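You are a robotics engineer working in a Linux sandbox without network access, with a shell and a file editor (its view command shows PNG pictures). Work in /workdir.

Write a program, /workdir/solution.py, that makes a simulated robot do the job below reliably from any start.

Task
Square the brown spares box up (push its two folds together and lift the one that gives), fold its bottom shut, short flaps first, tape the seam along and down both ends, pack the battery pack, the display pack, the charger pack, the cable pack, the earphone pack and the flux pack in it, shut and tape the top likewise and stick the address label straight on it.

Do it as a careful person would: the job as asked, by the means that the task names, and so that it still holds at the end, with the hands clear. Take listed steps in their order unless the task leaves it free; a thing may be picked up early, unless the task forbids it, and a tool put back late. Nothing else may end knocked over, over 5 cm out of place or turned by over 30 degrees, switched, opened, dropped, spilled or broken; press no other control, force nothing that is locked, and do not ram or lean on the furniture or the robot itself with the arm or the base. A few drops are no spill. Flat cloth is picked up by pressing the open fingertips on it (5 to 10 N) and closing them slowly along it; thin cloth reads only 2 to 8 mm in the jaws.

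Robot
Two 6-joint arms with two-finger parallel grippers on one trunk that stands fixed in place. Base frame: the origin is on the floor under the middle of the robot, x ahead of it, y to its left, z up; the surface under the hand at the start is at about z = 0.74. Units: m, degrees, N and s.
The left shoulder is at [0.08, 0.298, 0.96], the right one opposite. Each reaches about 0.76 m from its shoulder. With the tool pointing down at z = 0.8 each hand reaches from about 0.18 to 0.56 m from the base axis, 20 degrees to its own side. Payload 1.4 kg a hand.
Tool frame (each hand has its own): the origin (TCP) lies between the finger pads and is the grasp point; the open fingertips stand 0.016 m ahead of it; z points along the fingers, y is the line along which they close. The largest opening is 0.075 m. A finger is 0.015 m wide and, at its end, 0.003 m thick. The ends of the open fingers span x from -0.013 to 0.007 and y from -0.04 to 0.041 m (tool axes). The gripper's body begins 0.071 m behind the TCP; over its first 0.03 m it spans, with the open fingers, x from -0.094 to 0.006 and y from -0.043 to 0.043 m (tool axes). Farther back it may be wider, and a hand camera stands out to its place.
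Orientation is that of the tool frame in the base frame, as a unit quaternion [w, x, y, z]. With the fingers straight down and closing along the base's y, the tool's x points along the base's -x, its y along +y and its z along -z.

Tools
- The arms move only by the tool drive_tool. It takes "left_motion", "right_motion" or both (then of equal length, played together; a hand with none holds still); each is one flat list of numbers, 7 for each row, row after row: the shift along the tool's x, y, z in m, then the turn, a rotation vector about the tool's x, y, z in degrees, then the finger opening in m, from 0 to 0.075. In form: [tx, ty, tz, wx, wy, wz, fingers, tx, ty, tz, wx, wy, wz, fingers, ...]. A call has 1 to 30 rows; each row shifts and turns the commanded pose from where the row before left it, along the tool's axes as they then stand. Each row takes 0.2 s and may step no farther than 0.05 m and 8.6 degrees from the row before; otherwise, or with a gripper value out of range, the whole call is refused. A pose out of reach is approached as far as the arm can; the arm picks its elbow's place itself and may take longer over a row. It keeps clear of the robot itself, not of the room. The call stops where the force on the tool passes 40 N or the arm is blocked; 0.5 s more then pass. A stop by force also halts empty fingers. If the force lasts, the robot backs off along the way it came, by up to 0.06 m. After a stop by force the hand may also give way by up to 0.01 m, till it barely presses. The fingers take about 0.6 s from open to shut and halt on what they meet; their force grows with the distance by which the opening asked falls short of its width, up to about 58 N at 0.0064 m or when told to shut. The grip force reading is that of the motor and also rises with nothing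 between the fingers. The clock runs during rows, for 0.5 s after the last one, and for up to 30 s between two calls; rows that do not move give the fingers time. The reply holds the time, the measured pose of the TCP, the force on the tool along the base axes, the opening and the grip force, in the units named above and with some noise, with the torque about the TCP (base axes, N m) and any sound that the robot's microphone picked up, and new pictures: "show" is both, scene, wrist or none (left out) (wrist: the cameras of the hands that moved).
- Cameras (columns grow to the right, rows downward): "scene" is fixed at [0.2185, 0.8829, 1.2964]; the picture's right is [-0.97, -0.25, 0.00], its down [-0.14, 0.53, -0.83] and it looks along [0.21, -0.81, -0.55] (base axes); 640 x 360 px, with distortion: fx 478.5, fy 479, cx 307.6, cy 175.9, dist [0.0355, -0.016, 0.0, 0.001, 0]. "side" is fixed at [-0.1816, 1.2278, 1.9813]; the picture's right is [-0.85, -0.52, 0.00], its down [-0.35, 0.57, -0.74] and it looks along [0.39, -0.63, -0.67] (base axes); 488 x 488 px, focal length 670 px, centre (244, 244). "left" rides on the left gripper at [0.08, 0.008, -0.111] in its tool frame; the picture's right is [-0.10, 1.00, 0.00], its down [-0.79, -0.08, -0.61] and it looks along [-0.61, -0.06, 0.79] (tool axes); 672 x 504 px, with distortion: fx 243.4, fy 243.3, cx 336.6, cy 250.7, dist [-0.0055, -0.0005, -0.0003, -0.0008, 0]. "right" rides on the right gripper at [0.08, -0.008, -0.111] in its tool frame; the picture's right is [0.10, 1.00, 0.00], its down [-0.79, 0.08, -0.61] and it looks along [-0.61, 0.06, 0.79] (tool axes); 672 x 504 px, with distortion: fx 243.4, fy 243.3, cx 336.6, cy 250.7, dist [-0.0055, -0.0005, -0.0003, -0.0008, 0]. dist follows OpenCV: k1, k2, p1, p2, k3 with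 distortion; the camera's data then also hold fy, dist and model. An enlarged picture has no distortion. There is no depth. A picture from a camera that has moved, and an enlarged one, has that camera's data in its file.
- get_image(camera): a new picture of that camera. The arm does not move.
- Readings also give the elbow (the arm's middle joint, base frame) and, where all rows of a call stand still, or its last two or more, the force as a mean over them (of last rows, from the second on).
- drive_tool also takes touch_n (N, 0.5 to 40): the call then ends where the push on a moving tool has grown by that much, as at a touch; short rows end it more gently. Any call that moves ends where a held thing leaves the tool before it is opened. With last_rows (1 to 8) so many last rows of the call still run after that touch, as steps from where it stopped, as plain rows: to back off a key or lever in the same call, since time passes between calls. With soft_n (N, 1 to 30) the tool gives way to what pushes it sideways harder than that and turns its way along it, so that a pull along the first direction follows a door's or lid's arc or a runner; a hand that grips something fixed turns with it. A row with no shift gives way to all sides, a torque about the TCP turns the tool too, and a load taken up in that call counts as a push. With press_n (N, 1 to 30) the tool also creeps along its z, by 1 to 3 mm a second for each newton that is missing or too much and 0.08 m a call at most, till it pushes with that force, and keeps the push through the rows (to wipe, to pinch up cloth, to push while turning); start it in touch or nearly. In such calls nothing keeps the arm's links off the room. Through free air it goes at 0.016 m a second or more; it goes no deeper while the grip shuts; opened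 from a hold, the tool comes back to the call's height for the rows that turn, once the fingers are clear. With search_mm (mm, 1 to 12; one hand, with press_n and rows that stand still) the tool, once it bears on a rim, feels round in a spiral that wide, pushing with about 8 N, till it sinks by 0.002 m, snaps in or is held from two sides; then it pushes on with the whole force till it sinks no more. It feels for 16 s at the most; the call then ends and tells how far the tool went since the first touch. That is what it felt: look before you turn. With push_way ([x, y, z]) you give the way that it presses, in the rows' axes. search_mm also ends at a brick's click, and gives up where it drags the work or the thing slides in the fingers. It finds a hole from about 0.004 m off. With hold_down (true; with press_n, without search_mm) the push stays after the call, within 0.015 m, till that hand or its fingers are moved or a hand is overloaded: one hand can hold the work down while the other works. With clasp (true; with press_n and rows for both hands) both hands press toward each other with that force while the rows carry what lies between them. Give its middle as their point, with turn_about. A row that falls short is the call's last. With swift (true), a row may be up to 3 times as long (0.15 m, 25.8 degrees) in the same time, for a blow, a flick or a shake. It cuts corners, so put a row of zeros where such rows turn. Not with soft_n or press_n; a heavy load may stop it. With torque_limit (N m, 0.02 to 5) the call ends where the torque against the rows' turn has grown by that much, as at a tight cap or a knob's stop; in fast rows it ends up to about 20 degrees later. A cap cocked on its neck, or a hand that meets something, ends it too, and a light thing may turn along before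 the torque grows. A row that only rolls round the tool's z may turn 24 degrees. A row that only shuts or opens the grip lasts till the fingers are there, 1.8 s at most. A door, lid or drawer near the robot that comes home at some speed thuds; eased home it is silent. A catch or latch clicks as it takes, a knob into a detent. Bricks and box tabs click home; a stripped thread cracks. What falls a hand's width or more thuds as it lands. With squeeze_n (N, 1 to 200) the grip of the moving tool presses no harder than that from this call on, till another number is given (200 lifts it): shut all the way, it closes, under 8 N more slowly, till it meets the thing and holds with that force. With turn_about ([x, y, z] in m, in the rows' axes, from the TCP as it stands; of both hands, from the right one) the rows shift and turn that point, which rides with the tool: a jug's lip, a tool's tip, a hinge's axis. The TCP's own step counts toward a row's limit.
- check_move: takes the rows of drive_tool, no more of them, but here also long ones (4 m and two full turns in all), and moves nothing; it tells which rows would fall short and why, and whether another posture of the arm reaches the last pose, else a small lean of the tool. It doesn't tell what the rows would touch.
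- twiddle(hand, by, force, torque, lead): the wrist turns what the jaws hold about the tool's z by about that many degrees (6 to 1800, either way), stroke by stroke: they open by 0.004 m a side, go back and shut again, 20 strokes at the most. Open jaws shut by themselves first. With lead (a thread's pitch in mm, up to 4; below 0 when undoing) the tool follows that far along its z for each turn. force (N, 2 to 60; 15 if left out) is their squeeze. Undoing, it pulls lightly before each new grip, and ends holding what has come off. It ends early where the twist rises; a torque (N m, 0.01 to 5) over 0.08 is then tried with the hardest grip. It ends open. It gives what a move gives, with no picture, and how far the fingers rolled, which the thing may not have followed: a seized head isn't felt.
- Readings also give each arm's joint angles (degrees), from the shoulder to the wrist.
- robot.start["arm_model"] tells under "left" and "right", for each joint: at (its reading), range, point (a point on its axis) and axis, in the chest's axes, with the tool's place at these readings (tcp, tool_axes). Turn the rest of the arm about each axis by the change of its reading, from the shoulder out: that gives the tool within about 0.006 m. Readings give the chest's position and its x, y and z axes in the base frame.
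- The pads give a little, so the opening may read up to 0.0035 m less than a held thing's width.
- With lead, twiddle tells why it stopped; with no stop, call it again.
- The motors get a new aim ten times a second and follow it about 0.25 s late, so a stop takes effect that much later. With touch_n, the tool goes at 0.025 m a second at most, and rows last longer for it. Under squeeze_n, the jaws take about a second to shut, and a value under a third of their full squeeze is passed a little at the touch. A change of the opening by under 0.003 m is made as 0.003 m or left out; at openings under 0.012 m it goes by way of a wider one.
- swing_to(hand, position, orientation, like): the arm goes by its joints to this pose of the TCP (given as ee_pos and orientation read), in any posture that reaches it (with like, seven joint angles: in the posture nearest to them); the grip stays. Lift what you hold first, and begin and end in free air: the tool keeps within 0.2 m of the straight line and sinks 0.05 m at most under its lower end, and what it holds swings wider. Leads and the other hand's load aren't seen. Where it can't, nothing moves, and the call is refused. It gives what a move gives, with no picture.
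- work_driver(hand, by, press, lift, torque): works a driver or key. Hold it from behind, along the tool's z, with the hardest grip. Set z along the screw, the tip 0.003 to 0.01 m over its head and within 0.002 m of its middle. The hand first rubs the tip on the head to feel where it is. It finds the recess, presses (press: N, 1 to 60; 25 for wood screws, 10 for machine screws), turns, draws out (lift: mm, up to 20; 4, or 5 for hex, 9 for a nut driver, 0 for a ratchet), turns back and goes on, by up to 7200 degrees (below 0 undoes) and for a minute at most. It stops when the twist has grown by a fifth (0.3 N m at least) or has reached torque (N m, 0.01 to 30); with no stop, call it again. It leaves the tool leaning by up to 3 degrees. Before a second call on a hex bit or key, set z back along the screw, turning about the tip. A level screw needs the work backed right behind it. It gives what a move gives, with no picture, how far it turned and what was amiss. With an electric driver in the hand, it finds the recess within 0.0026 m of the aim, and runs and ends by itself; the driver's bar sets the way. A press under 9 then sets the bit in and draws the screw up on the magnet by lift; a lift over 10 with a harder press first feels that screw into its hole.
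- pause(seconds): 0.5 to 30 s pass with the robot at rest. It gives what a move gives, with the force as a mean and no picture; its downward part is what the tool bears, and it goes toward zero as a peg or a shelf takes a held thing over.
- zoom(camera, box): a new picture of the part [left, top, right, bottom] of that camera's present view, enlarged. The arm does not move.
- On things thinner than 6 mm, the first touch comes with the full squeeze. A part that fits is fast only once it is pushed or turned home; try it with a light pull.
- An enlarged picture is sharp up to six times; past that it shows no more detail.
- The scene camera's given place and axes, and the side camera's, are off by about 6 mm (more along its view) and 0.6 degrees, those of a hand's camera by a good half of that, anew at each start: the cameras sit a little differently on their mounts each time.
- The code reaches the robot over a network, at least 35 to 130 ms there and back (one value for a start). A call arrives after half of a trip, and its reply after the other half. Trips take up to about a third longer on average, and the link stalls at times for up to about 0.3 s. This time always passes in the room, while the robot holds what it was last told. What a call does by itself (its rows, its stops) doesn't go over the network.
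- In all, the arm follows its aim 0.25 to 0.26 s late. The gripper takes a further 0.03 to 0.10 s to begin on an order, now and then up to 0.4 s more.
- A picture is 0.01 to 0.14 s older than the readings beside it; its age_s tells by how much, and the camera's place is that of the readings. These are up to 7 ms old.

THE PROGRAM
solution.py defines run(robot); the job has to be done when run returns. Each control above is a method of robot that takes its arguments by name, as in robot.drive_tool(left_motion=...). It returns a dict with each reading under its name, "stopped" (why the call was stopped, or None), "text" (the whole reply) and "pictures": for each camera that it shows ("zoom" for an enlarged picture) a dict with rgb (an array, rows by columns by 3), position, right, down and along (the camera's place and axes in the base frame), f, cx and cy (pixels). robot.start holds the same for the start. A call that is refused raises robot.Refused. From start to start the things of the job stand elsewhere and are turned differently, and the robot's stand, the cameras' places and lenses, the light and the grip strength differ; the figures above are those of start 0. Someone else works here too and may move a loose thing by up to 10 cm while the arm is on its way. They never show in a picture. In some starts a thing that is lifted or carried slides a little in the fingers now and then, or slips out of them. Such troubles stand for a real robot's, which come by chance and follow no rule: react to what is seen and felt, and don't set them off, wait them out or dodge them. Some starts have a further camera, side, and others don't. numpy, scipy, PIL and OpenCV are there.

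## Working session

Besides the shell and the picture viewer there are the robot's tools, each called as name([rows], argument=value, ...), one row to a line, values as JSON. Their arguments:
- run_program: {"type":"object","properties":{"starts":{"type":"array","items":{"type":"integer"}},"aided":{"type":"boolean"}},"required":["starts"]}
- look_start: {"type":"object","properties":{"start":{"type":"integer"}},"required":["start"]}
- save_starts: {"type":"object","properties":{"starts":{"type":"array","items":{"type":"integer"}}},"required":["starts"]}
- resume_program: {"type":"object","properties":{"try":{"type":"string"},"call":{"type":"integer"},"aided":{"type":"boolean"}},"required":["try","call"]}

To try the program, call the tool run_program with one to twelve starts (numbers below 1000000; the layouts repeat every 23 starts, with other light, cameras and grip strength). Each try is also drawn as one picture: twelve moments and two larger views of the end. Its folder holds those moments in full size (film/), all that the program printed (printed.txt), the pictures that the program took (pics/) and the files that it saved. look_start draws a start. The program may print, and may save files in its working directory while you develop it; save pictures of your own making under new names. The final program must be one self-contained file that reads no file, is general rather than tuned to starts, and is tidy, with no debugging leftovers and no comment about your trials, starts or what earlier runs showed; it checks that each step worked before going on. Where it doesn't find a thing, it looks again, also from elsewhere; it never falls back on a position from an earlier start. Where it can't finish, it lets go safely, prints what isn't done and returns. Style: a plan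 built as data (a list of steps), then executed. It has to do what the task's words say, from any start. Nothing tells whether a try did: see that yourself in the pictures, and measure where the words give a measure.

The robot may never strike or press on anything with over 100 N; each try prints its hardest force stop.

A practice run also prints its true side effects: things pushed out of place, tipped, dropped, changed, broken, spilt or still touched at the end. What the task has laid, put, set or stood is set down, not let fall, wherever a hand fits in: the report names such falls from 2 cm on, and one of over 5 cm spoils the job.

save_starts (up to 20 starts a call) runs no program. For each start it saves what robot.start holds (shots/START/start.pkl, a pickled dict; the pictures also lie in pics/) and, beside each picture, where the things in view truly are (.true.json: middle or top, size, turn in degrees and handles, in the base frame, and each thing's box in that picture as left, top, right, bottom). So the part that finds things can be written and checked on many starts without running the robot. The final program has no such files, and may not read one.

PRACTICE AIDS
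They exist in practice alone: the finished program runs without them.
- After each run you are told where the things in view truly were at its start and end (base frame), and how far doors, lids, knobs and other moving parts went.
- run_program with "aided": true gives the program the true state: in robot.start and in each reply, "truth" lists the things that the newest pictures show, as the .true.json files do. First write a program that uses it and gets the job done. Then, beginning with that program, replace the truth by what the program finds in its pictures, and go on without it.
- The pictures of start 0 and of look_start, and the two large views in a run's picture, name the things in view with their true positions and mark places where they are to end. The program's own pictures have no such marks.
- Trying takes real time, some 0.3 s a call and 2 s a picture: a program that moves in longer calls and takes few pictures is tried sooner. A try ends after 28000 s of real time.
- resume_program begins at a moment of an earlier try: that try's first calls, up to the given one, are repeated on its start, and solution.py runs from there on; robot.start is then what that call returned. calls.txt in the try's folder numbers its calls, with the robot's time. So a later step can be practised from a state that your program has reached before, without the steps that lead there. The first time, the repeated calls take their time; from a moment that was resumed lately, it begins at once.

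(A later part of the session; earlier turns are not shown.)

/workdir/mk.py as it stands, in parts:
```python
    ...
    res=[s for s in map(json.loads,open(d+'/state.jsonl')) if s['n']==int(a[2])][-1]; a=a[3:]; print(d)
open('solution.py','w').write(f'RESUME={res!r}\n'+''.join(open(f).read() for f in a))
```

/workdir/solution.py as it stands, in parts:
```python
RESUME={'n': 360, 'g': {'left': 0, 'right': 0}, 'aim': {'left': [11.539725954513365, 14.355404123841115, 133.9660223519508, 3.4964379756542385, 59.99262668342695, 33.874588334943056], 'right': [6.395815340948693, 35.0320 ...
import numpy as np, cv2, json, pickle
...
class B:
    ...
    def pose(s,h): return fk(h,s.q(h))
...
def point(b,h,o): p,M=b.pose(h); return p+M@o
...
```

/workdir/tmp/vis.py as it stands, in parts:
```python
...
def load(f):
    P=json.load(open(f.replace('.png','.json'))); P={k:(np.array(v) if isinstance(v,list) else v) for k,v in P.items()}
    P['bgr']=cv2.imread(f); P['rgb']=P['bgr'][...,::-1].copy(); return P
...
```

```bash
mkdir -p /workdir/prog && cd /workdir && cat > prog/a_arm.py <<'E'
"""Sets up the brown spares box, packs it, tapes it shut and labels it.

The job is the list PLAN at the end of this file. All places are measured with the two hand
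cameras, by fitting the outlines of known shapes. Units are metres, degrees and newtons.
"""
from collections import namedtuple

import cv2
import numpy as np
from scipy.spatial.transform import Rotation

# ---------------------------------------------------------------- geometry

X, Y, Z = np.eye(3)
FLAT = X + Y
TABLE = 0.74


class Trouble(Exception):
    """A step did not work."""


def vec(*numbers):
    return np.array(numbers, float)


def norm(v):
    return float(np.linalg.norm(v))


def unit(v):
    return np.asarray(v, float) / norm(v)


def cross(a, b):
    return vec(a[1] * b[2] - a[2] * b[1], a[2] * b[0] - a[0] * b[2], a[0] * b[1] - a[1] * b[0])


def sin(angle):
    return np.sin(np.radians(angle))


def cos(angle):
    return np.cos(np.radians(angle))


def atan(y, x):
    return np.degrees(np.arctan2(y, x))


def wrap(angle, period=360):
    return (angle + period / 2) % period - period / 2


def heading(yaw):
    return vec(cos(yaw), sin(yaw), 0)


def yaw_of(v):
    return atan(v[1], v[0])


def level(point, z):
    return vec(point[0], point[1], z)


def rotation(turn):
    return cv2.Rodrigues(np.radians(turn))[0]


def turn_of(matrix):
    return np.degrees(Rotation.from_matrix(matrix).as_rotvec())


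def frame(z, x):
    """The orientation with this z axis whose x axis is nearest to x."""
    z = unit(z)
    x = unit(x - z * (x @ z))
    return np.column_stack([x, cross(z, x), z])


# ---------------------------------------------------------------- the arms

LOW = vec(-148, -88, 2, -88, 2, -118)
HIGH = vec(173, 118, 175, 88, 178, 118)
REST = vec(0, 0, 90, 0, 90, 0)
LINKS = np.array([(0.02, 0, 0), (0, 0, 0.264), (0.245, 0, 0.06), (0.074, 0, 0), (0, 0, 0), (0.1663, 0, -0.044)])
FRICTION = vec(0.24, 0.95, 0.76, 1.06, 1.0, 0.71)
STIFFNESS = np.radians(vec(80, 80, 80, 10, 10, 10))
TIP = vec(0, 0, 0.016)
OPEN = 0.075
HULL = np.array([TIP, (0.105, 0, -0.11), (-0.094, 0.045, -0.06), (-0.094, -0.045, -0.06), (0, 0.06, -0.06), (0, -0.06, -0.06)])
CLEAR = 0.955

Goal = namedtuple('Goal', 'place axes opening force point', defaults=(None, None, TIP))
Goal.__doc__ = 'Where a point of the tool is to be, with the tool axes, the opening and the force that it exerts.'


class Arm:
    """One arm: its kinematics, its calibration and what it was last told."""

    def __init__(self, name, side):
        self.name, self.side = name, side
        self.shoulder = vec(0.06, 0.3 * side, 0.96)
        self.errors = np.zeros(12)
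        self.doubt = np.diag(vec(1, 1, 1, 2.5, 2.5, 3, 0.4, 0.4, 0.4, 0.003, 0.003, 0.004))
        self.reading = self.sent = self.wanted = None
        self.opening = self.width = OPEN
        self.load = None

    def chain(self, angles):
        """The joints' places and axes, the TCP and the tool axes."""
        s = -self.side
        place, axes, points, lines = self.shoulder, np.eye(3), [], []
        for axis, angle, link in zip((s * Z, Y, Y, Y, -s * Z, s * X), angles - REST, LINKS):
            points.append(place)
            lines.append(axes @ axis)
            axes = axes @ rotation(axis * angle)
            place = place + axes @ link
        return np.array(points), np.array(lines), place, axes @ np.array([Z, Y, -X])

    def forward(self, angles, point=TIP):
        place, axes = self.chain(angles)[2:]
        return place + axes @ point, axes

    def inverse(self, place, axes, point=TIP):
        """Joint angles, and the least margin to a limit (below zero: out of reach)."""
        s = -self.side
        wrist = place - axes @ (point + vec(0.044, 0, 0.1663)) - self.shoulder
        out = unit(wrist * FLAT)
        across, z = cross(Z, out), axes[:, 2]
        pitch, yaw = atan(-z[2], z @ out), np.degrees(np.arcsin(np.clip(z @ across, -1, 1)))
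        r, h = wrist @ out - 0.02 - 0.074 * cos(pitch), wrist[2] + 0.074 * sin(pitch)
        upper, fore = 0.264, np.hypot(0.245, 0.06)
        spare = upper + fore - 0.002 - np.hypot(r, h)
        span = np.clip(np.hypot(r, h), 0.03, upper + fore - 0.002)
        lift = 90 - atan(h, r) - np.degrees(np.arccos((upper ** 2 + span ** 2 - fore ** 2) / (2 * upper * span)))
        elbow = 180 + atan(0.06, 0.245) - np.degrees(np.arccos((upper ** 2 + fore ** 2 - span ** 2) / (2 * upper * fore)))
        up = cross(out * cos(pitch) - Z * sin(pitch), across)
        roll = atan(-axes[:, 0] @ cross(z, up), -axes[:, 0] @ up)
        angles = vec(s * yaw_of(out), lift, elbow, wrap(pitch - lift - elbow + 90), 90 - s * yaw, s * roll)
        read = angles - self.errors[:6]
        return angles, min((read - LOW).min(), (HIGH - read).min(), spare * 1000)

    def solve(self, goal):
        return self.inverse(goal.place, goal.axes, goal.point)[0]

    def margin(self, goal):
        return self.inverse(goal.place, goal.axes, goal.point)[1]

    def lean(self, place, z, x, margin=8):
        """Tool axes near z and x, leant forward as far as the arm needs it to reach the place."""
        out = unit((place - self.shoulder) * FLAT)
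        choices = [frame(unit(z) + k * out, x) for k in np.arange(0, 1.0, 0.04)]
        return max(choices, key=lambda axes: min(self.inverse(place, axes)[1], margin))

    def jacobian(self, angles, point):
        points, lines, place, axes = self.chain(angles)
        return np.cross(lines, place + axes @ point - points)

    def force_for(self, shift, point=TIP):
        """The force that would move this point of the tool by that much against the soft joints."""
        lever = self.jacobian(self.wanted, point)
        return np.linalg.solve(np.radians(lever.T / STIFFNESS @ lever), shift)

    @property
    def angles(self):
        return self.reading + self.errors[:6]

    @property
    def axes(self):
        return self.forward(self.angles)[1]

    def at(self, point=TIP):
        return self.forward(self.angles, point)[0]

    def goal(self, point=TIP):
        return Goal(*self.forward(self.wanted, point), self.opening, None, point)

    def hull(self, angles):
        place, axes = self.chain(angles)[2:]
        return place + HULL @ axes.T


class Body:
    """Both arms, driven in joint angles with allowance for friction, load and the wanted force."""

    def __init__(self, robot):
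        self.robot = robot
        self.left, self.right = self.arms = Arm('left', 1), Arm('right', -1)
        self.reply = None
        self.take(robot.start)
        self.settle()

    def take(self, reply):
        self.reply = reply
        for arm in self.arms:
            w, *xyz = reply[arm.name + '_orientation']
            posed = arm.inverse(vec(*reply[arm.name + '_ee_pos']), Rotation.from_quat(xyz + [w]).as_matrix(), 0 * TIP)[0]
            joints = np.delete(vec(*reply[arm.name + '_joint angles']), 2)
            arm.reading = joints + np.clip(posed - joints, -0.3, 0.3) / 2
            arm.width = reply[arm.name + '_grip_width']

    def settle(self):
        """After a stop the robot's command is the measured pose."""
        for arm in self.arms:
            arm.sent, arm.wanted = arm.reading, arm.angles

    def call(self, control, **arguments):
        reply = getattr(self.robot, control)(**arguments)
        if 'left_ee_pos' in reply:
            self.take(reply)
        return reply

    def heard(self, sound):
        return any(line.startswith('heard') and sound in line for line in self.reply['text'].split('\n'))

    def pause(self, seconds):
        self.call('pause', seconds=seconds)

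    def anchor(self, arm):
        """Sends the command once as a pose, so that the rows that follow count from a known one."""
        place, axes = arm.forward(arm.sent, 0 * TIP)
        *xyz, w = Rotation.from_matrix(axes).as_quat().tolist()
        try:
            self.call('swing_to', hand=arm.name, position=place.tolist(), orientation=[w] + xyz,
                      like=np.insert(arm.sent, 2, 0).tolist())
        except self.robot.Refused:
            pass

    def send(self, plans, **options):
        """Plays lists of (motor angles, opening), one for each arm. False if the robot stopped."""
        rows, stops = {arm: [] for arm in plans}, {arm: [arm.sent] for arm in plans}
        for stage in zip(*plans.values()):
            parts = 1
            for arm, (angles, _) in zip(plans, stage):
                (p, a), (q, b) = arm.chain(stops[arm][-1])[2:], arm.chain(angles)[2:]
                parts = max(parts, int(norm(q - p) / 0.043) + 1, int(norm(turn_of(a.T @ b)) / 7.6) + 1)
            for arm, (angles, opening) in zip(plans, stage):
                for step in np.linspace(stops[arm][-1], angles, parts + 1)[1:]:
                    (p, a), (q, b) = arm.chain(stops[arm][-1])[2:], arm.chain(step)[2:]
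                    rows[arm].append([*(a.T @ (q - p)), *turn_of(a.T @ b), opening])
                    stops[arm].append(step)
        count = len(next(iter(rows.values())))
        for first in range(0, count, 30):
            last = min(first + 30, count)
            for arm in plans:
                options[arm.name + '_motion'] = np.ravel(rows[arm][first:last]).tolist()
                arm.sent, arm.opening = stops[arm][last], rows[arm][last - 1][6]
            if self.call('drive_tool', **options)['stopped']:
                self.settle()
                return False
        return True

    def drive(self, paths):
        """Plays lists of (true joint angles, goal or None), one for each arm."""
        plans = {}
        for arm, path in paths.items():
            at, lead, opening, plans[arm] = arm.angles, np.zeros(6), arm.opening, []
            for angles, goal in path:
                moving = np.abs(angles - at) > 0.08
                lead, at = np.where(moving, FRICTION * np.sign(angles - at), lead), np.where(moving, angles, at)
                motors = angles + lead - arm.errors[:6]
                if arm.load:
                    motors += arm.jacobian(angles, arm.load[1]) @ (arm.load[0] * Z) / STIFFNESS
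                if goal and goal.force is not None:
                    motors += arm.jacobian(angles, goal.point) @ goal.force / STIFFNESS
                if goal and goal.opening is not None:
                    opening = float(np.clip(goal.opening, 0, OPEN))
                plans[arm].append((np.clip(motors, LOW + 0.3, HIGH - 0.3), opening))
            arm.wanted = path[-1][0]
        return self.send(plans)

    def play(self, paths):
        """Plays lists of goals, one row for each goal."""
        return self.drive({arm: [(arm.solve(goal), goal) for goal in path] for arm, path in paths.items()})

    def move(self, goals, step=0.03, rows=1):
        """Goes straight to the goals."""
        starts = {arm: arm.goal(goal.point) for arm, goal in goals.items()}
        turns = {arm: turn_of(starts[arm].axes.T @ goal.axes) for arm, goal in goals.items()}
        for arm, goal in goals.items():
            rows = max(rows, int(norm(goal.place - starts[arm].place) / step) + 1, int(norm(turns[arm]) / 7) + 1)
        return self.play({arm: [goal._replace(place=starts[arm].place * (1 - k) + goal.place * k,
                                              axes=starts[arm].axes @ rotation(turns[arm] * k))
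                                for k in np.linspace(0, 1, rows + 1)[1:]] for arm, goal in goals.items()})

    def swing(self, targets, floor=CLEAR):
        """Goes by the joints to these angles, keeping the hands above the floor between the ends."""
        rows = max(int(np.abs(angles - arm.wanted).max() / 6) + 2 for arm, angles in targets.items())
        paths = {}
        for arm, angles in targets.items():
            least = min(floor, arm.hull(angles)[:, 2].min(), arm.hull(arm.wanted)[:, 2].min()) - 0.002
            path = np.linspace(arm.wanted, angles, rows + 1)[1:]
            for row in path:
                while arm.hull(row)[:, 2].min() < least and row[1] > -60:
                    row[1] -= 0.5
            paths[arm] = [(row, None) for row in path] + [(angles, None)]
        return self.drive(paths)

    def rise(self, *arms, height=CLEAR + 0.01):
        """Lifts the hands straight up, out of everything on the table."""
        paths = {}
        for arm in arms:
            place, axes = arm.forward(arm.wanted)
            if arm.hull(arm.wanted)[:, 2].min() < height - 0.012:
                places = np.linspace(place, level(place, max(height, place[2] + 0.01)), 8)[1:]
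                paths[arm] = [Goal(p, arm.lean(p, axes[:, 2], axes[:, 0], 2)) for p in places]
        return not paths or self.play(paths)

    def hover(self, goals, height=CLEAR + 0.01):
        """Brings the hands over their goals, clear of everything on the table."""
        self.rise(*goals, height=height)
        targets = {}
        for arm, goal in goals.items():
            over = level(goal.place + goal.axes @ (TIP - goal.point), max(height, goal.place[2]))
            targets[arm] = arm.inverse(over, arm.lean(over, goal.axes[:, 2], goal.axes[:, 0]))[0]
            if goal.opening is not None:
                arm.opening = goal.opening
        return self.swing(targets, height - 0.01)

    def grip(self, arm, opening, **options):
        return self.send({arm: [(arm.sent, float(np.clip(opening, 0, OPEN)))] * 2}, **options)

    def trim(self, *arms):
        """Feeds the remaining joint errors back."""
        return self.send({arm: [(arm.sent + np.clip(arm.wanted - arm.angles, -1, 1), arm.opening)] * 2 for arm in arms})


E
cat > prog/b_see.py <<'E'
# ---------------------------------------------------------------- pictures

COLUMNS, ROWS = 672, 504
LENS = vec(0.08, 0.008, -0.111)
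JITTER = vec(0.3, 0.3, 0.3, 0.0012, 0.0012, 0.0012)
Fit = namedtuple('Fit', 'values spread share count shifts')


def hidden(pixels, opening):
    """Whether these pixels of a hand camera may be covered by its own gripper."""
    k = opening / OPEN
    half = np.interp(pixels[..., 1], (194, 195, 320, 365, 430, ROWS), (-1, 10 + 68 * k, 100 + 90 * k, 110 + 85 * k, 160, 100))
    return np.abs(pixels[..., 0] - 340) < half


def sample(image, pixels):
    pixels = pixels.astype(np.float32)
    return cv2.remap(image, pixels[..., 0], pixels[..., 1], cv2.INTER_LINEAR)


def ramp(value, zero, one):
    return np.clip((value - zero) / (one - zero), 0, 1)


class View:
    """A picture of a hand camera, with its colours balanced on the grey gripper."""

    def __init__(self, arm, picture):
        self.arm, self.reading = arm, arm.reading
        self.lens = picture['f'], picture.get('fy', picture['f']), picture['cx'], picture['cy'], *picture.get('dist', [0] * 4)[:4]
        place, axes = arm.chain(arm.reading)[2:]
        self.mount = axes.T @ (picture['position'] - place), axes.T @ np.column_stack([picture[k] for k in ('right', 'down', 'along')])
        rgb = np.array(picture['rgb'], np.float32)
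        grey = np.mean(rgb[440:500, 300:400].reshape(-1, 3) + 1, 0)
        self.rgb = rgb * (grey[1] / grey)
        logs = np.log(cv2.GaussianBlur(self.rgb, (0, 0), 0.8) + 4)
        self.red, self.yellow, self.light = logs[..., 0] - logs[..., 1], logs[..., 1] - logs[..., 2], logs.max(2)
        self.clear = (~hidden(np.stack(np.meshgrid(range(COLUMNS), range(ROWS)), -1), arm.width)).astype(np.float32)
        self.shift = np.zeros(6)
        self.place = self.axes = self.basis = None
        self.locate()

    def locate(self):
        """Sets the camera's pose from the arm's calibration, and how that pose depends on it."""
        errors = self.arm.errors
        points, lines, place, axes = self.arm.chain(self.reading + errors[:6])
        self.place = place + axes @ (self.mount[0] + errors[9:])
        self.axes = axes @ rotation(errors[6:9]) @ self.mount[1]
        self.basis = np.block([[lines.T, axes, 0 * axes], [np.radians(np.cross(lines, self.place - points)).T, 0 * axes, axes]])

    def project(self, points, shift=None):
        shift = self.shift if shift is None else shift
        d = (points - self.place - shift[3:]) @ (rotation(shift[:3]) @ self.axes)
        fx, fy, cx, cy, k1, k2, p1, p2 = self.lens
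        x, y = (d[..., k] / np.maximum(d[..., 2], 0.01) for k in (0, 1))
        r = np.minimum(x * x + y * y, 4)
        k = 1 + k1 * r + k2 * r * r
        return np.stack([cx + fx * (x * k + 2 * p1 * x * y + p2 * (r + 2 * x * x)),
                         cy + fy * (y * k + p1 * (r + 2 * y * y) + 2 * p2 * x * y)], -1)

    def outline(self, pixels, spacing):
        """Points on the outline of projected convex solids, each a mix of two corners, and their normals."""
        mask = np.zeros((2 * ROWS, 2 * COLUMNS), np.uint8)
        found, first = [np.zeros((0, 5))], 0
        for corners in pixels:
            hull = cv2.convexHull(corners.astype(np.float32), returnPoints=False)[:, 0]
            cv2.fillConvexPoly(mask, np.round(np.clip(corners[hull], -3000, 3000) * 16).astype(np.int32), 1, shift=3)
            for i, j in zip(hull, np.roll(hull, -1)):
                side = corners[j] - corners[i]
                count = round(min(norm(side), 900) / spacing)
                found += [[(first + i, first + j, (k + 0.5) / count, side[1] / norm(side), -side[0] / norm(side))] for k in range(count)]
            first += len(corners)
        found = np.concatenate(found)
        if len(found):
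            at, normals = mix(np.concatenate(pixels), found), found[:, 3:]
            filled = [sample(mask, 2 * (at + k * normals)[None])[0] > 0 for k in (-3, 1.2, 5)]
            framed = (at > 6).all(1) & (at < (COLUMNS - 7, ROWS - 7)).all(1)
            found = found[filled[0] & ~filled[1] & ~filled[2] & framed & (sample(self.clear, at[None])[0] > 0.99)]
        return found

    def seek(self, member, at, normals, reach):
        """How far along each normal a thing's colour ends, and how sure that is."""
        steps = np.arange(-reach - 4, reach + 4.1, 0.5)
        pixels, side = at[:, None] + steps[:, None] * normals[:, None], normals[:, None, ::-1] * (1.3, -1.3)
        inside, rgb = (sum(sample(image, pixels + k * side) for k in (-1, 0, 1)) / 3 for image in (member, self.rgb))
        band, clear = cv2.blur(inside, (6, 1)), sample(self.clear, pixels)
        score = np.roll(band, 5, 1) * (1 - np.roll(band, -5, 1)) * np.roll(clear, -6, 1) * np.roll(clear, 6, 1)
        score = (score * np.exp(-0.25 * (steps / reach) ** 2))[:, 8:-8]
        slope, index = np.sum((np.roll(rgb, 1, 1) - np.roll(rgb, -1, 1)) ** 2, 2), np.arange(len(steps))
        peak = (slope * (np.abs(index - 8 - score.argmax(1)[:, None]) <= 4)).argmax(1)
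        slope = slope * (np.abs(index - peak[:, None]) <= 2) + 1e-6
        return slope @ steps / slope.sum(1), score.max(1)

    def spread_out(self, image, points):
        """The image's values at a grid of points in the room, and whether each is in view."""
        pixels = self.project(points)
        return sample(image, pixels), sample(self.clear, pixels) > 0.99


def mix(corners, found):
    return corners[found[:, 0].astype(int)] * (1 - found[:, 2:3]) + corners[found[:, 1].astype(int)] * found[:, 2:3]


def align(views, model, guess, spread, colour, reaches=(22, 14, 8, 5, 3, 3), learn=False, spacing=7):
    """Fits the values of a model made of convex solids to the outline of its colour in the views.

    The cameras may shift within the doubt of the arms' calibration; with learn, that is updated.
    """
    guess, spread, n = vec(*guess), vec(*spread), len(guess)
    arms = list(dict.fromkeys(view.arm for view in views))
    size = n + 12 * len(arms) + 6 * len(views)
    maps = np.zeros((len(views), n + 6, size))
    for k, view in enumerate(views):
        a, b = n + 12 * arms.index(view.arm), n + 12 * len(arms) + 6 * k
        maps[k, :n, :n], maps[k, n:, a:a + 12], maps[k, n:, b:b + 6] = np.diag(spread), view.basis @ view.arm.doubt, np.diag(JITTER)
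    members, state, nudges = [colour(view) for view in views], np.zeros(size), np.concatenate([spread, JITTER]) * 1e-3
    for reach in reaches:
        values = guess + spread * state[:n]
        solids = model(*values)
        corners = [np.concatenate(solids)] + [np.concatenate(model(*(values + d))) for d in np.diag(nudges[:n])]
        slopes, misses, sure = [np.zeros((0, size))], [[]], [[]]
        for view, member, own in zip(views, members, maps):
            shift = own[n:] @ state
            pixels = [view.project(c, shift) for c in corners] + [view.project(corners[0], shift + d) for d in np.diag(nudges[n:])]
            found = view.outline(np.split(pixels[0], np.cumsum([len(s) for s in solids])[:-1]), spacing)
            if len(found):
                offset, score = view.seek(member, mix(pixels[0], found), found[:, 3:], reach)
                slope = np.array([(mix(p - pixels[0], found) * found[:, 3:]).sum(1) for p in pixels[1:]]).T / nudges
                slopes, misses, sure = slopes + [slope @ own], misses + [-offset], sure + [score]
        slopes, misses, sure = np.concatenate(slopes), np.concatenate(misses), np.concatenate(sure) > 0.35
        change = np.zeros(size)
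        for k in range(8):
            weights = sure / (1 + ((misses + slopes @ change) / max(reach * 0.8 ** k / 2, 0.8)) ** 2) ** 2 / (2 + reach ** 2 / 4)
            normal = slopes.T @ (slopes * weights[:, None]) + np.eye(size)
            change = -np.linalg.solve(normal, slopes.T @ (weights * misses) + state)
        state = state + change
    good, left = sure & (np.abs(misses + slopes @ change) < 1.6), np.linalg.inv(normal)
    if learn:
        for k, arm in enumerate(arms):
            part = slice(n + 12 * k, n + 12 * k + 12)
            arm.errors, arm.doubt = arm.errors + arm.doubt @ state[part], arm.doubt @ np.linalg.cholesky(left[part, part])
        for view, shift in zip(views, state[n + 12 * len(arms):].reshape(-1, 6) * JITTER):
            view.shift = shift
            view.locate()
    return Fit(guess + spread * state[:n], spread * np.sqrt(np.diag(left)[:n]), good.sum() / max(len(good), 1), good.sum(), maps[:, n:] @ state)


class Viewpoints:
    """A stock of postures of one arm, above the table and on its own side, to look from."""

    def __init__(self, arm):
        self.arm, random, rows = arm, np.random.default_rng(0), []
        lens = LENS * (1, arm.side, 1)
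        mount = np.array([(-0.1 * arm.side, 1, 0), (-0.79, -0.08 * arm.side, -0.61), (-0.61, -0.06 * arm.side, 0.79)]).T
        while len(rows) < 5000:
            angles = random.uniform((-25, -25, 45, 0, 40, -110), (50, 65, 140, 82, 140, 110))
            hull = arm.hull(angles)
            if CLEAR < hull[:, 2].min() < 1.12 and 0.17 < hull[:, 0].min() < hull[:, 0].max() < 0.54 and (arm.side * hull[:, 1]).min() > 0.03:
                place, axes = arm.forward(angles, lens)
                if axes[2, 2] < -0.6:
                    rows.append((angles, place, axes @ mount))
        self.angles, self.places, self.axes = (np.array(column) for column in zip(*rows))

    def missed(self, points):
        """For each posture, the share of the points that its camera would not see."""
        d = np.einsum('nmi,nij->nmj', points[None] - self.places[:, None], self.axes)
        pixels = (336, 251) + 243 * d[..., :2] / np.maximum(d[..., 2:], 0.01)
        framed = (pixels > 25).all(2) & (pixels < (COLUMNS - 25, ROWS - 25)).all(2)
        return 1 - (framed & ~hidden(pixels + (0, 18), self.arm.opening + 0.012)).mean(1)

    def best(self, points, stand=None, avoid=()):
        """A near posture that shows the points, from about this stand and unlike the ones to avoid."""
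        cost = 20 * self.missed(points) + np.abs(self.angles - self.arm.wanted).max(1) / 150
        cost += 4 * np.linalg.norm(self.places - points.mean(0), axis=1)
        if stand is not None:
            cost += 8 * np.linalg.norm(self.places - stand, axis=1)
        for angles in avoid:
            cost += 4 * np.exp(-np.sum(((self.angles - angles) / (15, 25, 30, 25, 30, 70)) ** 2, 1) / 2)
        return self.angles[cost.argmin()]


# ---------------------------------------------------------------- shapes and colours

LENGTH, WIDTH, HALF, FLAP, CARD = 0.22, 0.15, 0.048, 0.076, 0.004
CUBE = np.array([(i, j, k) for i in (0, 1) for j in (0, 1) for k in (0, 1)], float)


def block(corner, a, b, c):
    return corner + CUBE @ np.array([a, b, c])


def tube(shear, flaps):
    """Walls and flaps: x along the length, z toward the end with the first four of the eight flaps."""
    x, y = X * LENGTH / 2, heading(shear) * WIDTH / 2
    corners, solids = [-x - y, x - y, x + y, y - x], []
    for k in range(4):
        p, q = corners[k], corners[(k + 1) % 4]
        along = unit(q - p)
        out, half, slot = cross(along, Z), HALF - CARD * (k % 2), 0.001 + 0.003 * (k % 2)
        solids.append(block(p - half * Z, q - p, out * CARD, 2 * half * Z))
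        for end, fold in ((Z, flaps[k]), (-Z, flaps[4 + k])):
            face = out * cos(fold) + end * sin(fold)
            solids.append(block(p + slot * along + half * end + (out - face) * CARD / 2, q - p - 2 * slot * along,
                                face * CARD, (end * cos(fold) - out * sin(fold)) * FLAP))
    return np.array(solids)


def lying_tube(x, y, yaw, shear):
    u = heading(yaw)
    return tube(shear, [0] * 8) @ np.array([u, Z, cross(u, Z)]) + vec(x, y, TABLE + CARD + WIDTH / 2 * sin(shear))


def brown(view):
    tint = view.red + view.yellow
    return ramp(tint, 0.27, 0.42) * ramp(view.red, 0.06, 0.13) * ramp(tint, 1.25, 1.05)


def cream(view):
    return ramp(view.yellow, 0.05, 0.09) * ramp(view.yellow, 0.34, 0.26) * ramp(np.abs(view.red - 0.04), 0.12, 0.08) * ramp(view.light, 4.4, 4.7)


CELL = 0.004
GRID = np.stack(np.meshgrid(np.arange(0.1, 0.9, CELL), np.arange(-0.7, 0.75, CELL), 0.0, indexing='ij'), -1)[:, :, 0]


def plan_view(views, colour, z):
    """The mean of a colour over the views on a level plane, and by how many views each cell is seen."""
    total = seen = 0
    for view in views:
        values, visible = view.spread_out(colour(view), GRID + z * Z)
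        visible &= np.linalg.norm(GRID + z * Z - view.place, axis=2) < 2.6 * (view.place[2] - z)
        total, seen = total + values * visible, seen + visible
    return total / np.maximum(seen, 1), seen


def cells(points):
    """Places as the columns and rows of a plan view."""
    return np.round((np.asarray(points)[..., :2] - GRID[0, 0, :2])[..., ::-1] / CELL).astype(np.int32)


def find_rectangle(image, length, width, yaws):
    """The middle and yaw of the rectangle of that size that stands out most in a plan view, and its score."""
    offsets = np.arange(-1, 1.001, CELL / (np.hypot(length, width) / 2 + 0.02)) * (np.hypot(length, width) / 2 + 0.02)
    x, y = np.meshgrid(offsets, offsets, indexing='ij')
    best = (-1,)
    for yaw in yaws:
        outside = np.maximum(np.abs(x * cos(yaw) + y * sin(yaw)) - length / 2, np.abs(y * cos(yaw) - x * sin(yaw)) - width / 2)
        inner, rim = outside < 0, (outside > 0) & (outside < 0.016)
        score = cv2.filter2D(image.astype(np.float32), -1, inner / inner.sum() - 0.5 * rim / rim.sum(), borderType=cv2.BORDER_CONSTANT)
        cell = np.unravel_index(score.argmax(), score.shape)
        best = max(best, (score[cell], *GRID[cell][:2], yaw))
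    return best[1:], best[0]


def patch(x0, x1, y0, y1, z=TABLE):
    return np.array([(x, y, z) for x in np.linspace(x0, x1, 4) for y in np.linspace(y0, y1, 4)])


E
cat > prog/c_job.py <<'E'
# ---------------------------------------------------------------- the job


class Job:
    """What is known about the things on the table, and the ways to look at them."""

    def __init__(self, robot):
        self.body = Body(robot)
        self.left, self.right = self.arms = self.body.arms
        self.stock = {arm: Viewpoints(arm) for arm in self.arms}
        self.survey = []
        self.box = None

    def picture(self, arm):
        return View(arm, self.body.call('get_image', camera=arm.name)['pictures'][arm.name])

    def look(self, targets, avoid=()):
        """Takes each hand to where it sees its points, and a picture there."""
        self.body.rise(*targets)
        self.body.swing({arm: self.stock[arm].best(points, avoid=[view.reading for view in avoid if view.arm is arm])
                         for arm, points in targets.items()})
        return [self.picture(arm) for arm in targets]


def calibrate(job):
    """Finds the flat box, and from many views of it the errors of the joints and camera mounts."""
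    for arm in job.arms:
        job.body.anchor(arm)
        arm.opening = 0
    views = []
    for _ in range(2):
        views += job.look({arm: patch(0.22, 0.64, -0.26, 0.28) for arm in job.arms}, views)
    (x, y, yaw), score = find_rectangle(plan_view(views, brown, TABLE + 0.008)[0], 0.37, 0.246, range(-150, 30, 4))
    fit = align(views, lying_tube, (x, y, yaw, 2), (0.02, 0.02, 5, 0.01), brown, (30, 22, 14, 8, 5, 3, 3))
    log('rough', x, y, yaw, score, fit[:4])
    corners = lying_tube(*fit.values).reshape(-1, 3)
    corners = corners[cv2.convexHull(corners[:, :2].astype(np.float32), returnPoints=False)[:, 0]]
    for _ in range(8):
        views += job.look({arm: corners for arm in job.arms}, views)
    fit = align(views, lying_tube, fit.values, (0.02, 0.02, 5, 0.01), brown, (30, 22, 14, 8, 5, 3, 3), learn=True)
    log('fine', fit[:4], [arm.errors for arm in job.arms])
    for _ in range(3):
        views += job.look({job.left: patch(0.22, 0.7, 0.05, 0.58), job.right: patch(0.28, 0.72, -0.52, -0.05)}, views[20:])
    job.survey, job.box = views, fit.values


E
cat > prog/z_plan.py <<'E'
PLAN = [
    ('find the box', calibrate),
]


def run(robot):
    job = Job(robot)
    for name, step, *arguments in PLAN:
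        step(job, *arguments)
E
cat > prog/dev.py <<'E'


# ======== development only
import pickle, json, base64, zlib, traceback, time
np.set_printoptions(suppress=True, precision=4, linewidth=220)
DEV = dict(n=0, T={}, job=None)
def fmt(a):
    if isinstance(a, (float, np.floating)): return f'{a:.4g}'
    if isinstance(a, (tuple, list)): return '(' + ' '.join(map(fmt, a)) + ')'
    if isinstance(a, np.ndarray): return '[' + ' '.join(fmt(x) for x in a) + ']'
    return str(a)
def log(*a):
    with open('log.txt', 'a') as f: f.write(f"[{DEV['n']}] " + ' '.join(map(fmt, a)) + '\n')
def note(r):
    for t in r.get('truth') or []: DEV['T'][t['name'].replace('brown spares ', '')] = dict(t, n=DEV['n'])
def state(fresh=4):
    T = {k: v for k, v in DEV['T'].items() if v['n'] > DEV['n'] - fresh}; t = T.get('box', {})
    N = {k.replace('back', 'kack'): v['now'] for k, v in T.items() if 'now' in v}
    th = [v if 'kack' not in k else round(180 - v, 1) for k, v in N.items() if 'wall' in k]
    c = ''
    if t and t['tilt'] > 80:
        o = [vec(*T[k]['centre']) for k in ('box left wall', 'box back wall', 'box right wall') if k in T]; f = vec(*t['centre']); v = cross(Z, heading(t['yaw']))
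        if o and th: s = np.sign((o[0] - f) @ v); c = f + 0.077 * v * s + 0.075 * cos(th[0]) * heading(t['yaw'])
    return f"T: c={fmt(c)} front={t.get('centre')} yaw={t.get('yaw')} tilt={t.get('tilt')} th={th[:1]} " + ' '.join(f"{''.join(w[0] for w in k.split()[1:3]).upper()}={v:.0f}" for k, v in sorted(N.items()) if 'flap' in k and abs(v) > 2)
def peek(tag='', cams=('scene', 'side')):
    if not DEV['T']: return
    b = DEV['job'].body
    for c in cams:
        if c in DEV['cams']: b.call('get_image', camera=c)
    log(tag, state(len(cams)))
def rep(tag, *arms):
    for a in arms or DEV['job'].arms:
        log(tag, a.name[0], 'tip', a.at().round(3), 'e', ((a.at() - a.goal().place) * 1000).round(), 'F', DEV['job'].body.reply[a.name + '_force'], 'g', a.width)
def zoom(p, half=0.15, cam='scene'):
    P = DEV['cams'].get(cam)
    if P is None: return
    hh, w = (360, 640) if cam == 'scene' else (488, 488)
    d = np.array(p) - P['position']; z = d @ P['along']; u = P['cx'] + P['f'] * (d @ P['right']) / z; v = P['cy'] + P['f'] * (d @ P['down']) / z
    a = min(max(P['f'] * half / z, w / 12), w / 2 - 1); b = a * hh / w; u = np.clip(u, a, w - a); v = np.clip(v, b, hh - b)
    DEV['job'].body.call('zoom', camera=cam, box=[int(u - a), int(v - b), int(u + a), int(v + b)])
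_call = Body.call
def call(self, control, **a):
    DEV['n'] += 1; r = _call(self, control, **a); note(r)
    if control != 'zoom':
        ex = [l for l in r['text'].split('\n') if not l.startswith(('left', 'right', 'chest', 'clock', 'taken', 'stops so far', 'heard: rip'))]
        if ex: log('TEXT', ex)
    for c, P in (r.get('pictures') or {}).items():
        P = dict(P, cam=a.get('camera', c), zoom=control == 'zoom', n=DEV['n'], truth=r.get('truth'), arms={m.name: {k: v for k, v in m.__dict__.items()} for m in self.arms})
        P['jpg'] = cv2.imencode('.png', P.pop('rgb'), [cv2.IMWRITE_PNG_COMPRESSION, 1])[1]
        with open('shots.pkl', 'ab') as f: pickle.dump(P, f)
    return r
Body.call = call
_play = Body.play
def play(self, paths):
    for arm, path in paths.items():
        m = [arm.margin(g) for g in path]
        if min(m) < -0.5: log('REACH', arm.name, traceback.extract_stack()[-3].name, traceback.extract_stack()[-2].name, int(np.argmin(m)), len(m), round(min(m)), arm.solve(path[int(np.argmin(m))]).round())
    return _play(self, paths)
Body.play = play
def plain(x):
    if isinstance(x, Arm): return ('ARM', x.name)
    if isinstance(x, tuple) and hasattr(x, '_fields'): return ('NT', type(x).__name__, [plain(y) for y in x])
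    if isinstance(x, dict): return {k: plain(v) for k, v in x.items()}
    if isinstance(x, list): return [plain(v) for v in x]
    if hasattr(x, '__dict__') and type(x).__name__ in globals(): return ('OBJ', type(x).__name__, plain(x.__dict__))
    return x
def rich(x, job):
    if isinstance(x, tuple) and x and isinstance(x[0], str):
        if x[0] == 'ARM': return getattr(job, x[1])
        if x[0] == 'NT': return globals()[x[1]](*[rich(y, job) for y in x[2]])
        if x[0] == 'OBJ': o = object.__new__(globals()[x[1]]); o.__dict__.update(rich(x[2], job)); return o
    if isinstance(x, dict): return {k: rich(v, job) for k, v in x.items()}
    if isinstance(x, list): return [rich(v, job) for v in x]
    return x
def checkpoint(job, k):
    S = dict(k=k, n=DEV['n'], T=DEV['T'], cams=DEV['cams'], arms=[a.__dict__ for a in job.arms], reply={k: v for k, v in job.body.reply.items() if k not in ('pictures', 'truth', 'arm_model')},
             job=plain({k: v for k, v in job.__dict__.items() if k not in ('body', 'left', 'right', 'arms', 'stock', 'survey')}))
    with open('state.txt', 'a') as f: f.write(f"{k} {DEV['n']} {base64.b64encode(zlib.compress(pickle.dumps(S))).decode()}\n")
_Job = Job.__init__
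def init(job, robot):
    S = RESUME and pickle.loads(zlib.decompress(base64.b64decode(RESUME)))
    if S: robot.start.update(S['reply'])
    _Job(job, robot); DEV['job'] = job; DEV['first'] = 0
    if S:
        for a, d in zip(job.arms, S['arms']): a.__dict__.update(d)
        job.__dict__.update(rich(S['job'], job)); DEV.update(n=S['n'], T=S['T'], cams=S['cams'], first=S['k'])
    else:
        DEV['cams'] = {c: {k: v for k, v in P.items() if k != 'rgb'} for c, P in robot.start['pictures'].items() if c in ('scene', 'side')}; note(robot.start)
Job.__init__ = init
def watched(k, name, step):
    def go(job, *a):
        if k < DEV['first'] or k >= LAST: return
        checkpoint(job, k); log(f'==== {k} {name}  clock', job.body.reply['clock']); t = time.process_time()
        try: out = step(job, *a)
        except Trouble as e: log('TROUBLE', e); peek(); raise
        except Exception: log(traceback.format_exc()); raise
        log('done', state(), 'cpu', time.process_time() - t)
        if k + 1 == min(LAST, len(PLAN)): checkpoint(job, k + 1)
        return out
    return go
PLAN[:] = [(s[0], watched(k, s[0], s[1]), *s[2:]) for k, s in enumerate(PLAN)]
E
cat > build.py <<'E'
#!/usr/bin/env python3
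"""build.py [-r RUN START STEP] [-l LAST] [extra.py]"""
import sys,glob
a=sys.argv[1:]; res=None; last=999; extra=''
while a:
    if a[0]=='-r':
        d=f'runs/{int(a[1]):03d}_start{a[2]}'; k,n,res=[l.split() for l in open(d+'/state.txt') if l.split()[0]==a[3]][-1]; print('try',d[5:],'call',n); a=a[4:]
    elif a[0]=='-l': last=int(a[1]); a=a[2:]
    else: extra+=open(a[0]).read(); a=a[1:]
src=''.join(open(f).read() for f in sorted(glob.glob('prog/?_*.py')))
open('solution.py','w').write(src+extra+f'\nRESUME={res!r}\nLAST={last}\n'+open('prog/dev.py').read())
compile(open('solution.py').read(),'solution.py','exec')
E
chmod +x build.py; ./build.py; python3 - <<'E'
import time,pickle
exec(open('solution.py').read())
class R:
    start=pickle.load(open('shots/3/start.pkl','rb'))
t=time.time(); j=Job(R); print(time.time()-t)
for a in j.arms:
    s=j.stock[a]; print(s.angles.min(0),s.angles.max(0),s.places.min(0),s.places.max(0)); a.opening=0
    for p in (patch(0.22, 0.64, -0.26, 0.28),patch(0.22, 0.7, 0.05, 0.58),patch(0.28, 0.72, -0.52, -0.05)): m=s.missed(p); print(m.min(),(m==m.min()).sum(),s.best(p))
    print(a.inverse(*a.forward(a.reading)),a.reading)
E
```

```text
11.957014322280884
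[ -24.9805  -24.9996   45.5443    2.2513   40.0314 -109.9789] [ 49.8833  39.1507 139.1518  81.9698 139.9923 109.9707] [0.1758 0.0506 0.9728] [0.5258 0.5978 1.2852]
0.125 7 [-21.6193   0.1741  92.2206  71.6407  54.714  -62.9555]
0.25 2 [  15.0639  -12.2433  123.3084   48.351   121.6979 -101.9916]
0.0 40 [ 14.9558   9.5026  99.6088  34.7493  50.2609 -44.6431]
(array([  9.2092,   4.5221, 105.9858,  69.4943,  89.3015,   8.9946]), np.float64(18.505697396404287)) [  9.2092   4.5221 105.9858  69.4943  89.3015   8.9946]
[ -24.9805  -24.9996   45.5443    2.2513   40.0314 -109.9789] [ 49.8833  39.1507 139.1518  81.9698 139.9923 109.9707] [ 0.1758 -0.5978  0.9728] [ 0.5258 -0.0506  1.2852]
0.125 5 [-20.4375   4.1711  89.3594  67.7614  42.163   94.5591]
0.0 10 [  6.5688  -3.3585 100.3362  56.8057  44.8138 -56.628 ]
0.125 1 [ 35.0545 -15.2174  90.9304  70.1438 110.0086  85.5598]
(array([49.4104, 26.8988, 72.132 , 81.9152, 90.2286, 48.3959]), np.float64(6.084759527286792)) [49.4104 26.8988 72.132  81.9152 90.2286 48.3959]
```

```bash
cd /workdir && python3 - <<'E'
import re
s=open('prog/a_arm.py').read()
s=s.replace("""def rotation(turn):
    return cv2.Rodrigues(np.radians(turn))[0]""","""def rotation(turn):
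    turn = np.radians(turn)
    return cv2.Rodrigues(turn)[0] if turn.ndim == 1 else Rotation.from_rotvec(turn).as_matrix()""")
s=s.replace("""        place, axes, points, lines = self.shoulder, np.eye(3), [], []
        for axis, angle, link in zip((s * Z, Y, Y, Y, -s * Z, s * X), angles - REST, LINKS):
            points.append(place)
            lines.append(axes @ axis)
            axes = axes @ rotation(axis * angle)
            place = place + axes @ link
        return np.array(points), np.array(lines), place, axes @ np.array([Z, Y, -X])
""","""        place, axes, points, lines = self.shoulder, np.eye(3), [], []
        for axis, angle, link in zip((s * Z, Y, Y, Y, -s * Z, s * X), (angles - REST).T, LINKS):
            points.append(place)
            lines.append(axes @ axis)
            axes = axes @ rotation(np.multiply.outer(angle, axis))
            place = place + axes @ link
        return points, lines, place, axes @ np.array([Z, Y, -X])
""")
s=s.replace("""        place, axes = self.chain(angles)[2:]
        return place + HULL @ axes.T""","""        place, axes = self.chain(angles)[2:]
        return place[..., None, :] + HULL @ np.swapaxes(axes, -1, -2)""")
s=s.replace("axes @ np.array([Z, Y, -X])","axes @ np.column_stack([-Z, Y, X])")
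open('prog/a_arm.py','w').write(s)
s=open('prog/b_see.py').read()
a=s.index("        self.arm, random, rows = arm"); b=s.index("    def missed")
s=s[:a]+'''        angles = np.random.default_rng(0).uniform((-25, -25, 45, 0, 40, -110), (50, 65, 150, 82, 140, 110), (70000, 6))
        hull, (places, axes) = arm.hull(angles), arm.forward(angles, LENS * (1, arm.side, 1))
        low, high = (hull * (1, arm.side, 1)).min(1), hull.max(1)
        safe = (low > (0.17, 0.03, CLEAR)).all(1) & (low[:, 2] < 1.17) & (high[:, 0] < 0.54) & (axes[:, 2, 2] < -0.6)
        mount = np.column_stack([(-0.1 * arm.side, 1, 0), (-0.79, -0.08 * arm.side, -0.61), (-0.61, -0.06 * arm.side, 0.79)])
        self.arm, self.angles, self.places, self.axes = arm, angles[safe], places[safe], axes[safe] @ mount

'''+s[b:]
s=s.replace("np.block([[lines.T, axes","np.block([[np.transpose(lines), axes")
open('prog/b_see.py','w').write(s)
E
./build.py; python3 - <<'E'
import time,pickle
exec(open('solution.py').read())
class R:
    start=pickle.load(open('shots/3/start.pkl','rb'))
t=time.time(); j=Job(R); print(time.time()-t)
for a in j.arms:
    s=j.stock[a]; print(len(s.angles),s.places.max(0)); a.opening=0
    for p in (patch(0.22, 0.64, -0.26, 0.28),patch(0.22, 0.7, 0.05, 0.58),patch(0.28, 0.72, -0.52, -0.05)): m=s.missed(p); print(m.min(),(m==m.min()).sum(),s.best(p))
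    print(a.inverse(*a.forward(a.reading)),a.reading,a.forward(a.reading,0*TIP),R.start[a.name+'_ee_pos'])
    v=View(a,R.start['pictures'][a.name]); print(v.mount)
E
```

```text
0.4287543296813965
5267 [0.5241 0.598  1.3321]
0.0625 2 [-24.4432  -8.7348 109.5126  54.5006  56.3979 -68.5315]
0.25 5 [ 36.4912  12.2199 107.0622  65.9018 135.9272 -48.1644]
0.0 33 [ 22.7987 -14.6101 109.7108  42.5746  87.4992 -19.8198]
(array([  9.2092,   4.5221, 105.9858,  69.4943,  89.3015,   8.9946]), np.float64(18.505697396404287)) [  9.2092   4.5221 105.9858  69.4943  89.3015   8.9946] (array([0.3032, 0.2515, 0.9533]), array([[-1.    ,  0.0037, -0.002 ],
       [ 0.0038,  0.9999, -0.012 ],
       [ 0.0019, -0.012 , -0.9999]])) [0.3033, 0.2515, 0.9533]
(array([ 0.0812,  0.0072, -0.1121]), array([[-0.0993, -0.7872, -0.6086],
       [ 0.9951, -0.0799, -0.0591],
       [-0.0022, -0.6114,  0.7913]]))
5267 [ 0.5241 -0.051   1.3321]
0.0625 1 [-21.4295   5.2008  75.5549  74.636   65.5562 -67.0393]
0.0 12 [ 20.605   -9.1787  96.931   80.4304  41.6208 -35.1224]
0.125 1 [ 32.3615 -10.7027  86.1879  67.6682 102.8926  83.0052]
(array([49.4104, 26.8988, 72.132 , 81.9152, 90.2286, 48.3959]), np.float64(6.084759527286792)) [49.4104 26.8988 72.132  81.9152 90.2286 48.3959] (array([ 0.2682, -0.0074,  0.9763]), array([[-0.9998, -0.0178, -0.0077],
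       [-0.0177,  0.9997, -0.0151],
       [ 0.008 , -0.015 , -0.9999]])) [0.2681, -0.0076, 0.9762]
(array([ 0.0816, -0.0066, -0.1111]), array([[ 0.0956, -0.7876, -0.6088],
       [ 0.9954,  0.0749,  0.0594],
       [-0.0013, -0.6117,  0.7911]]))
```

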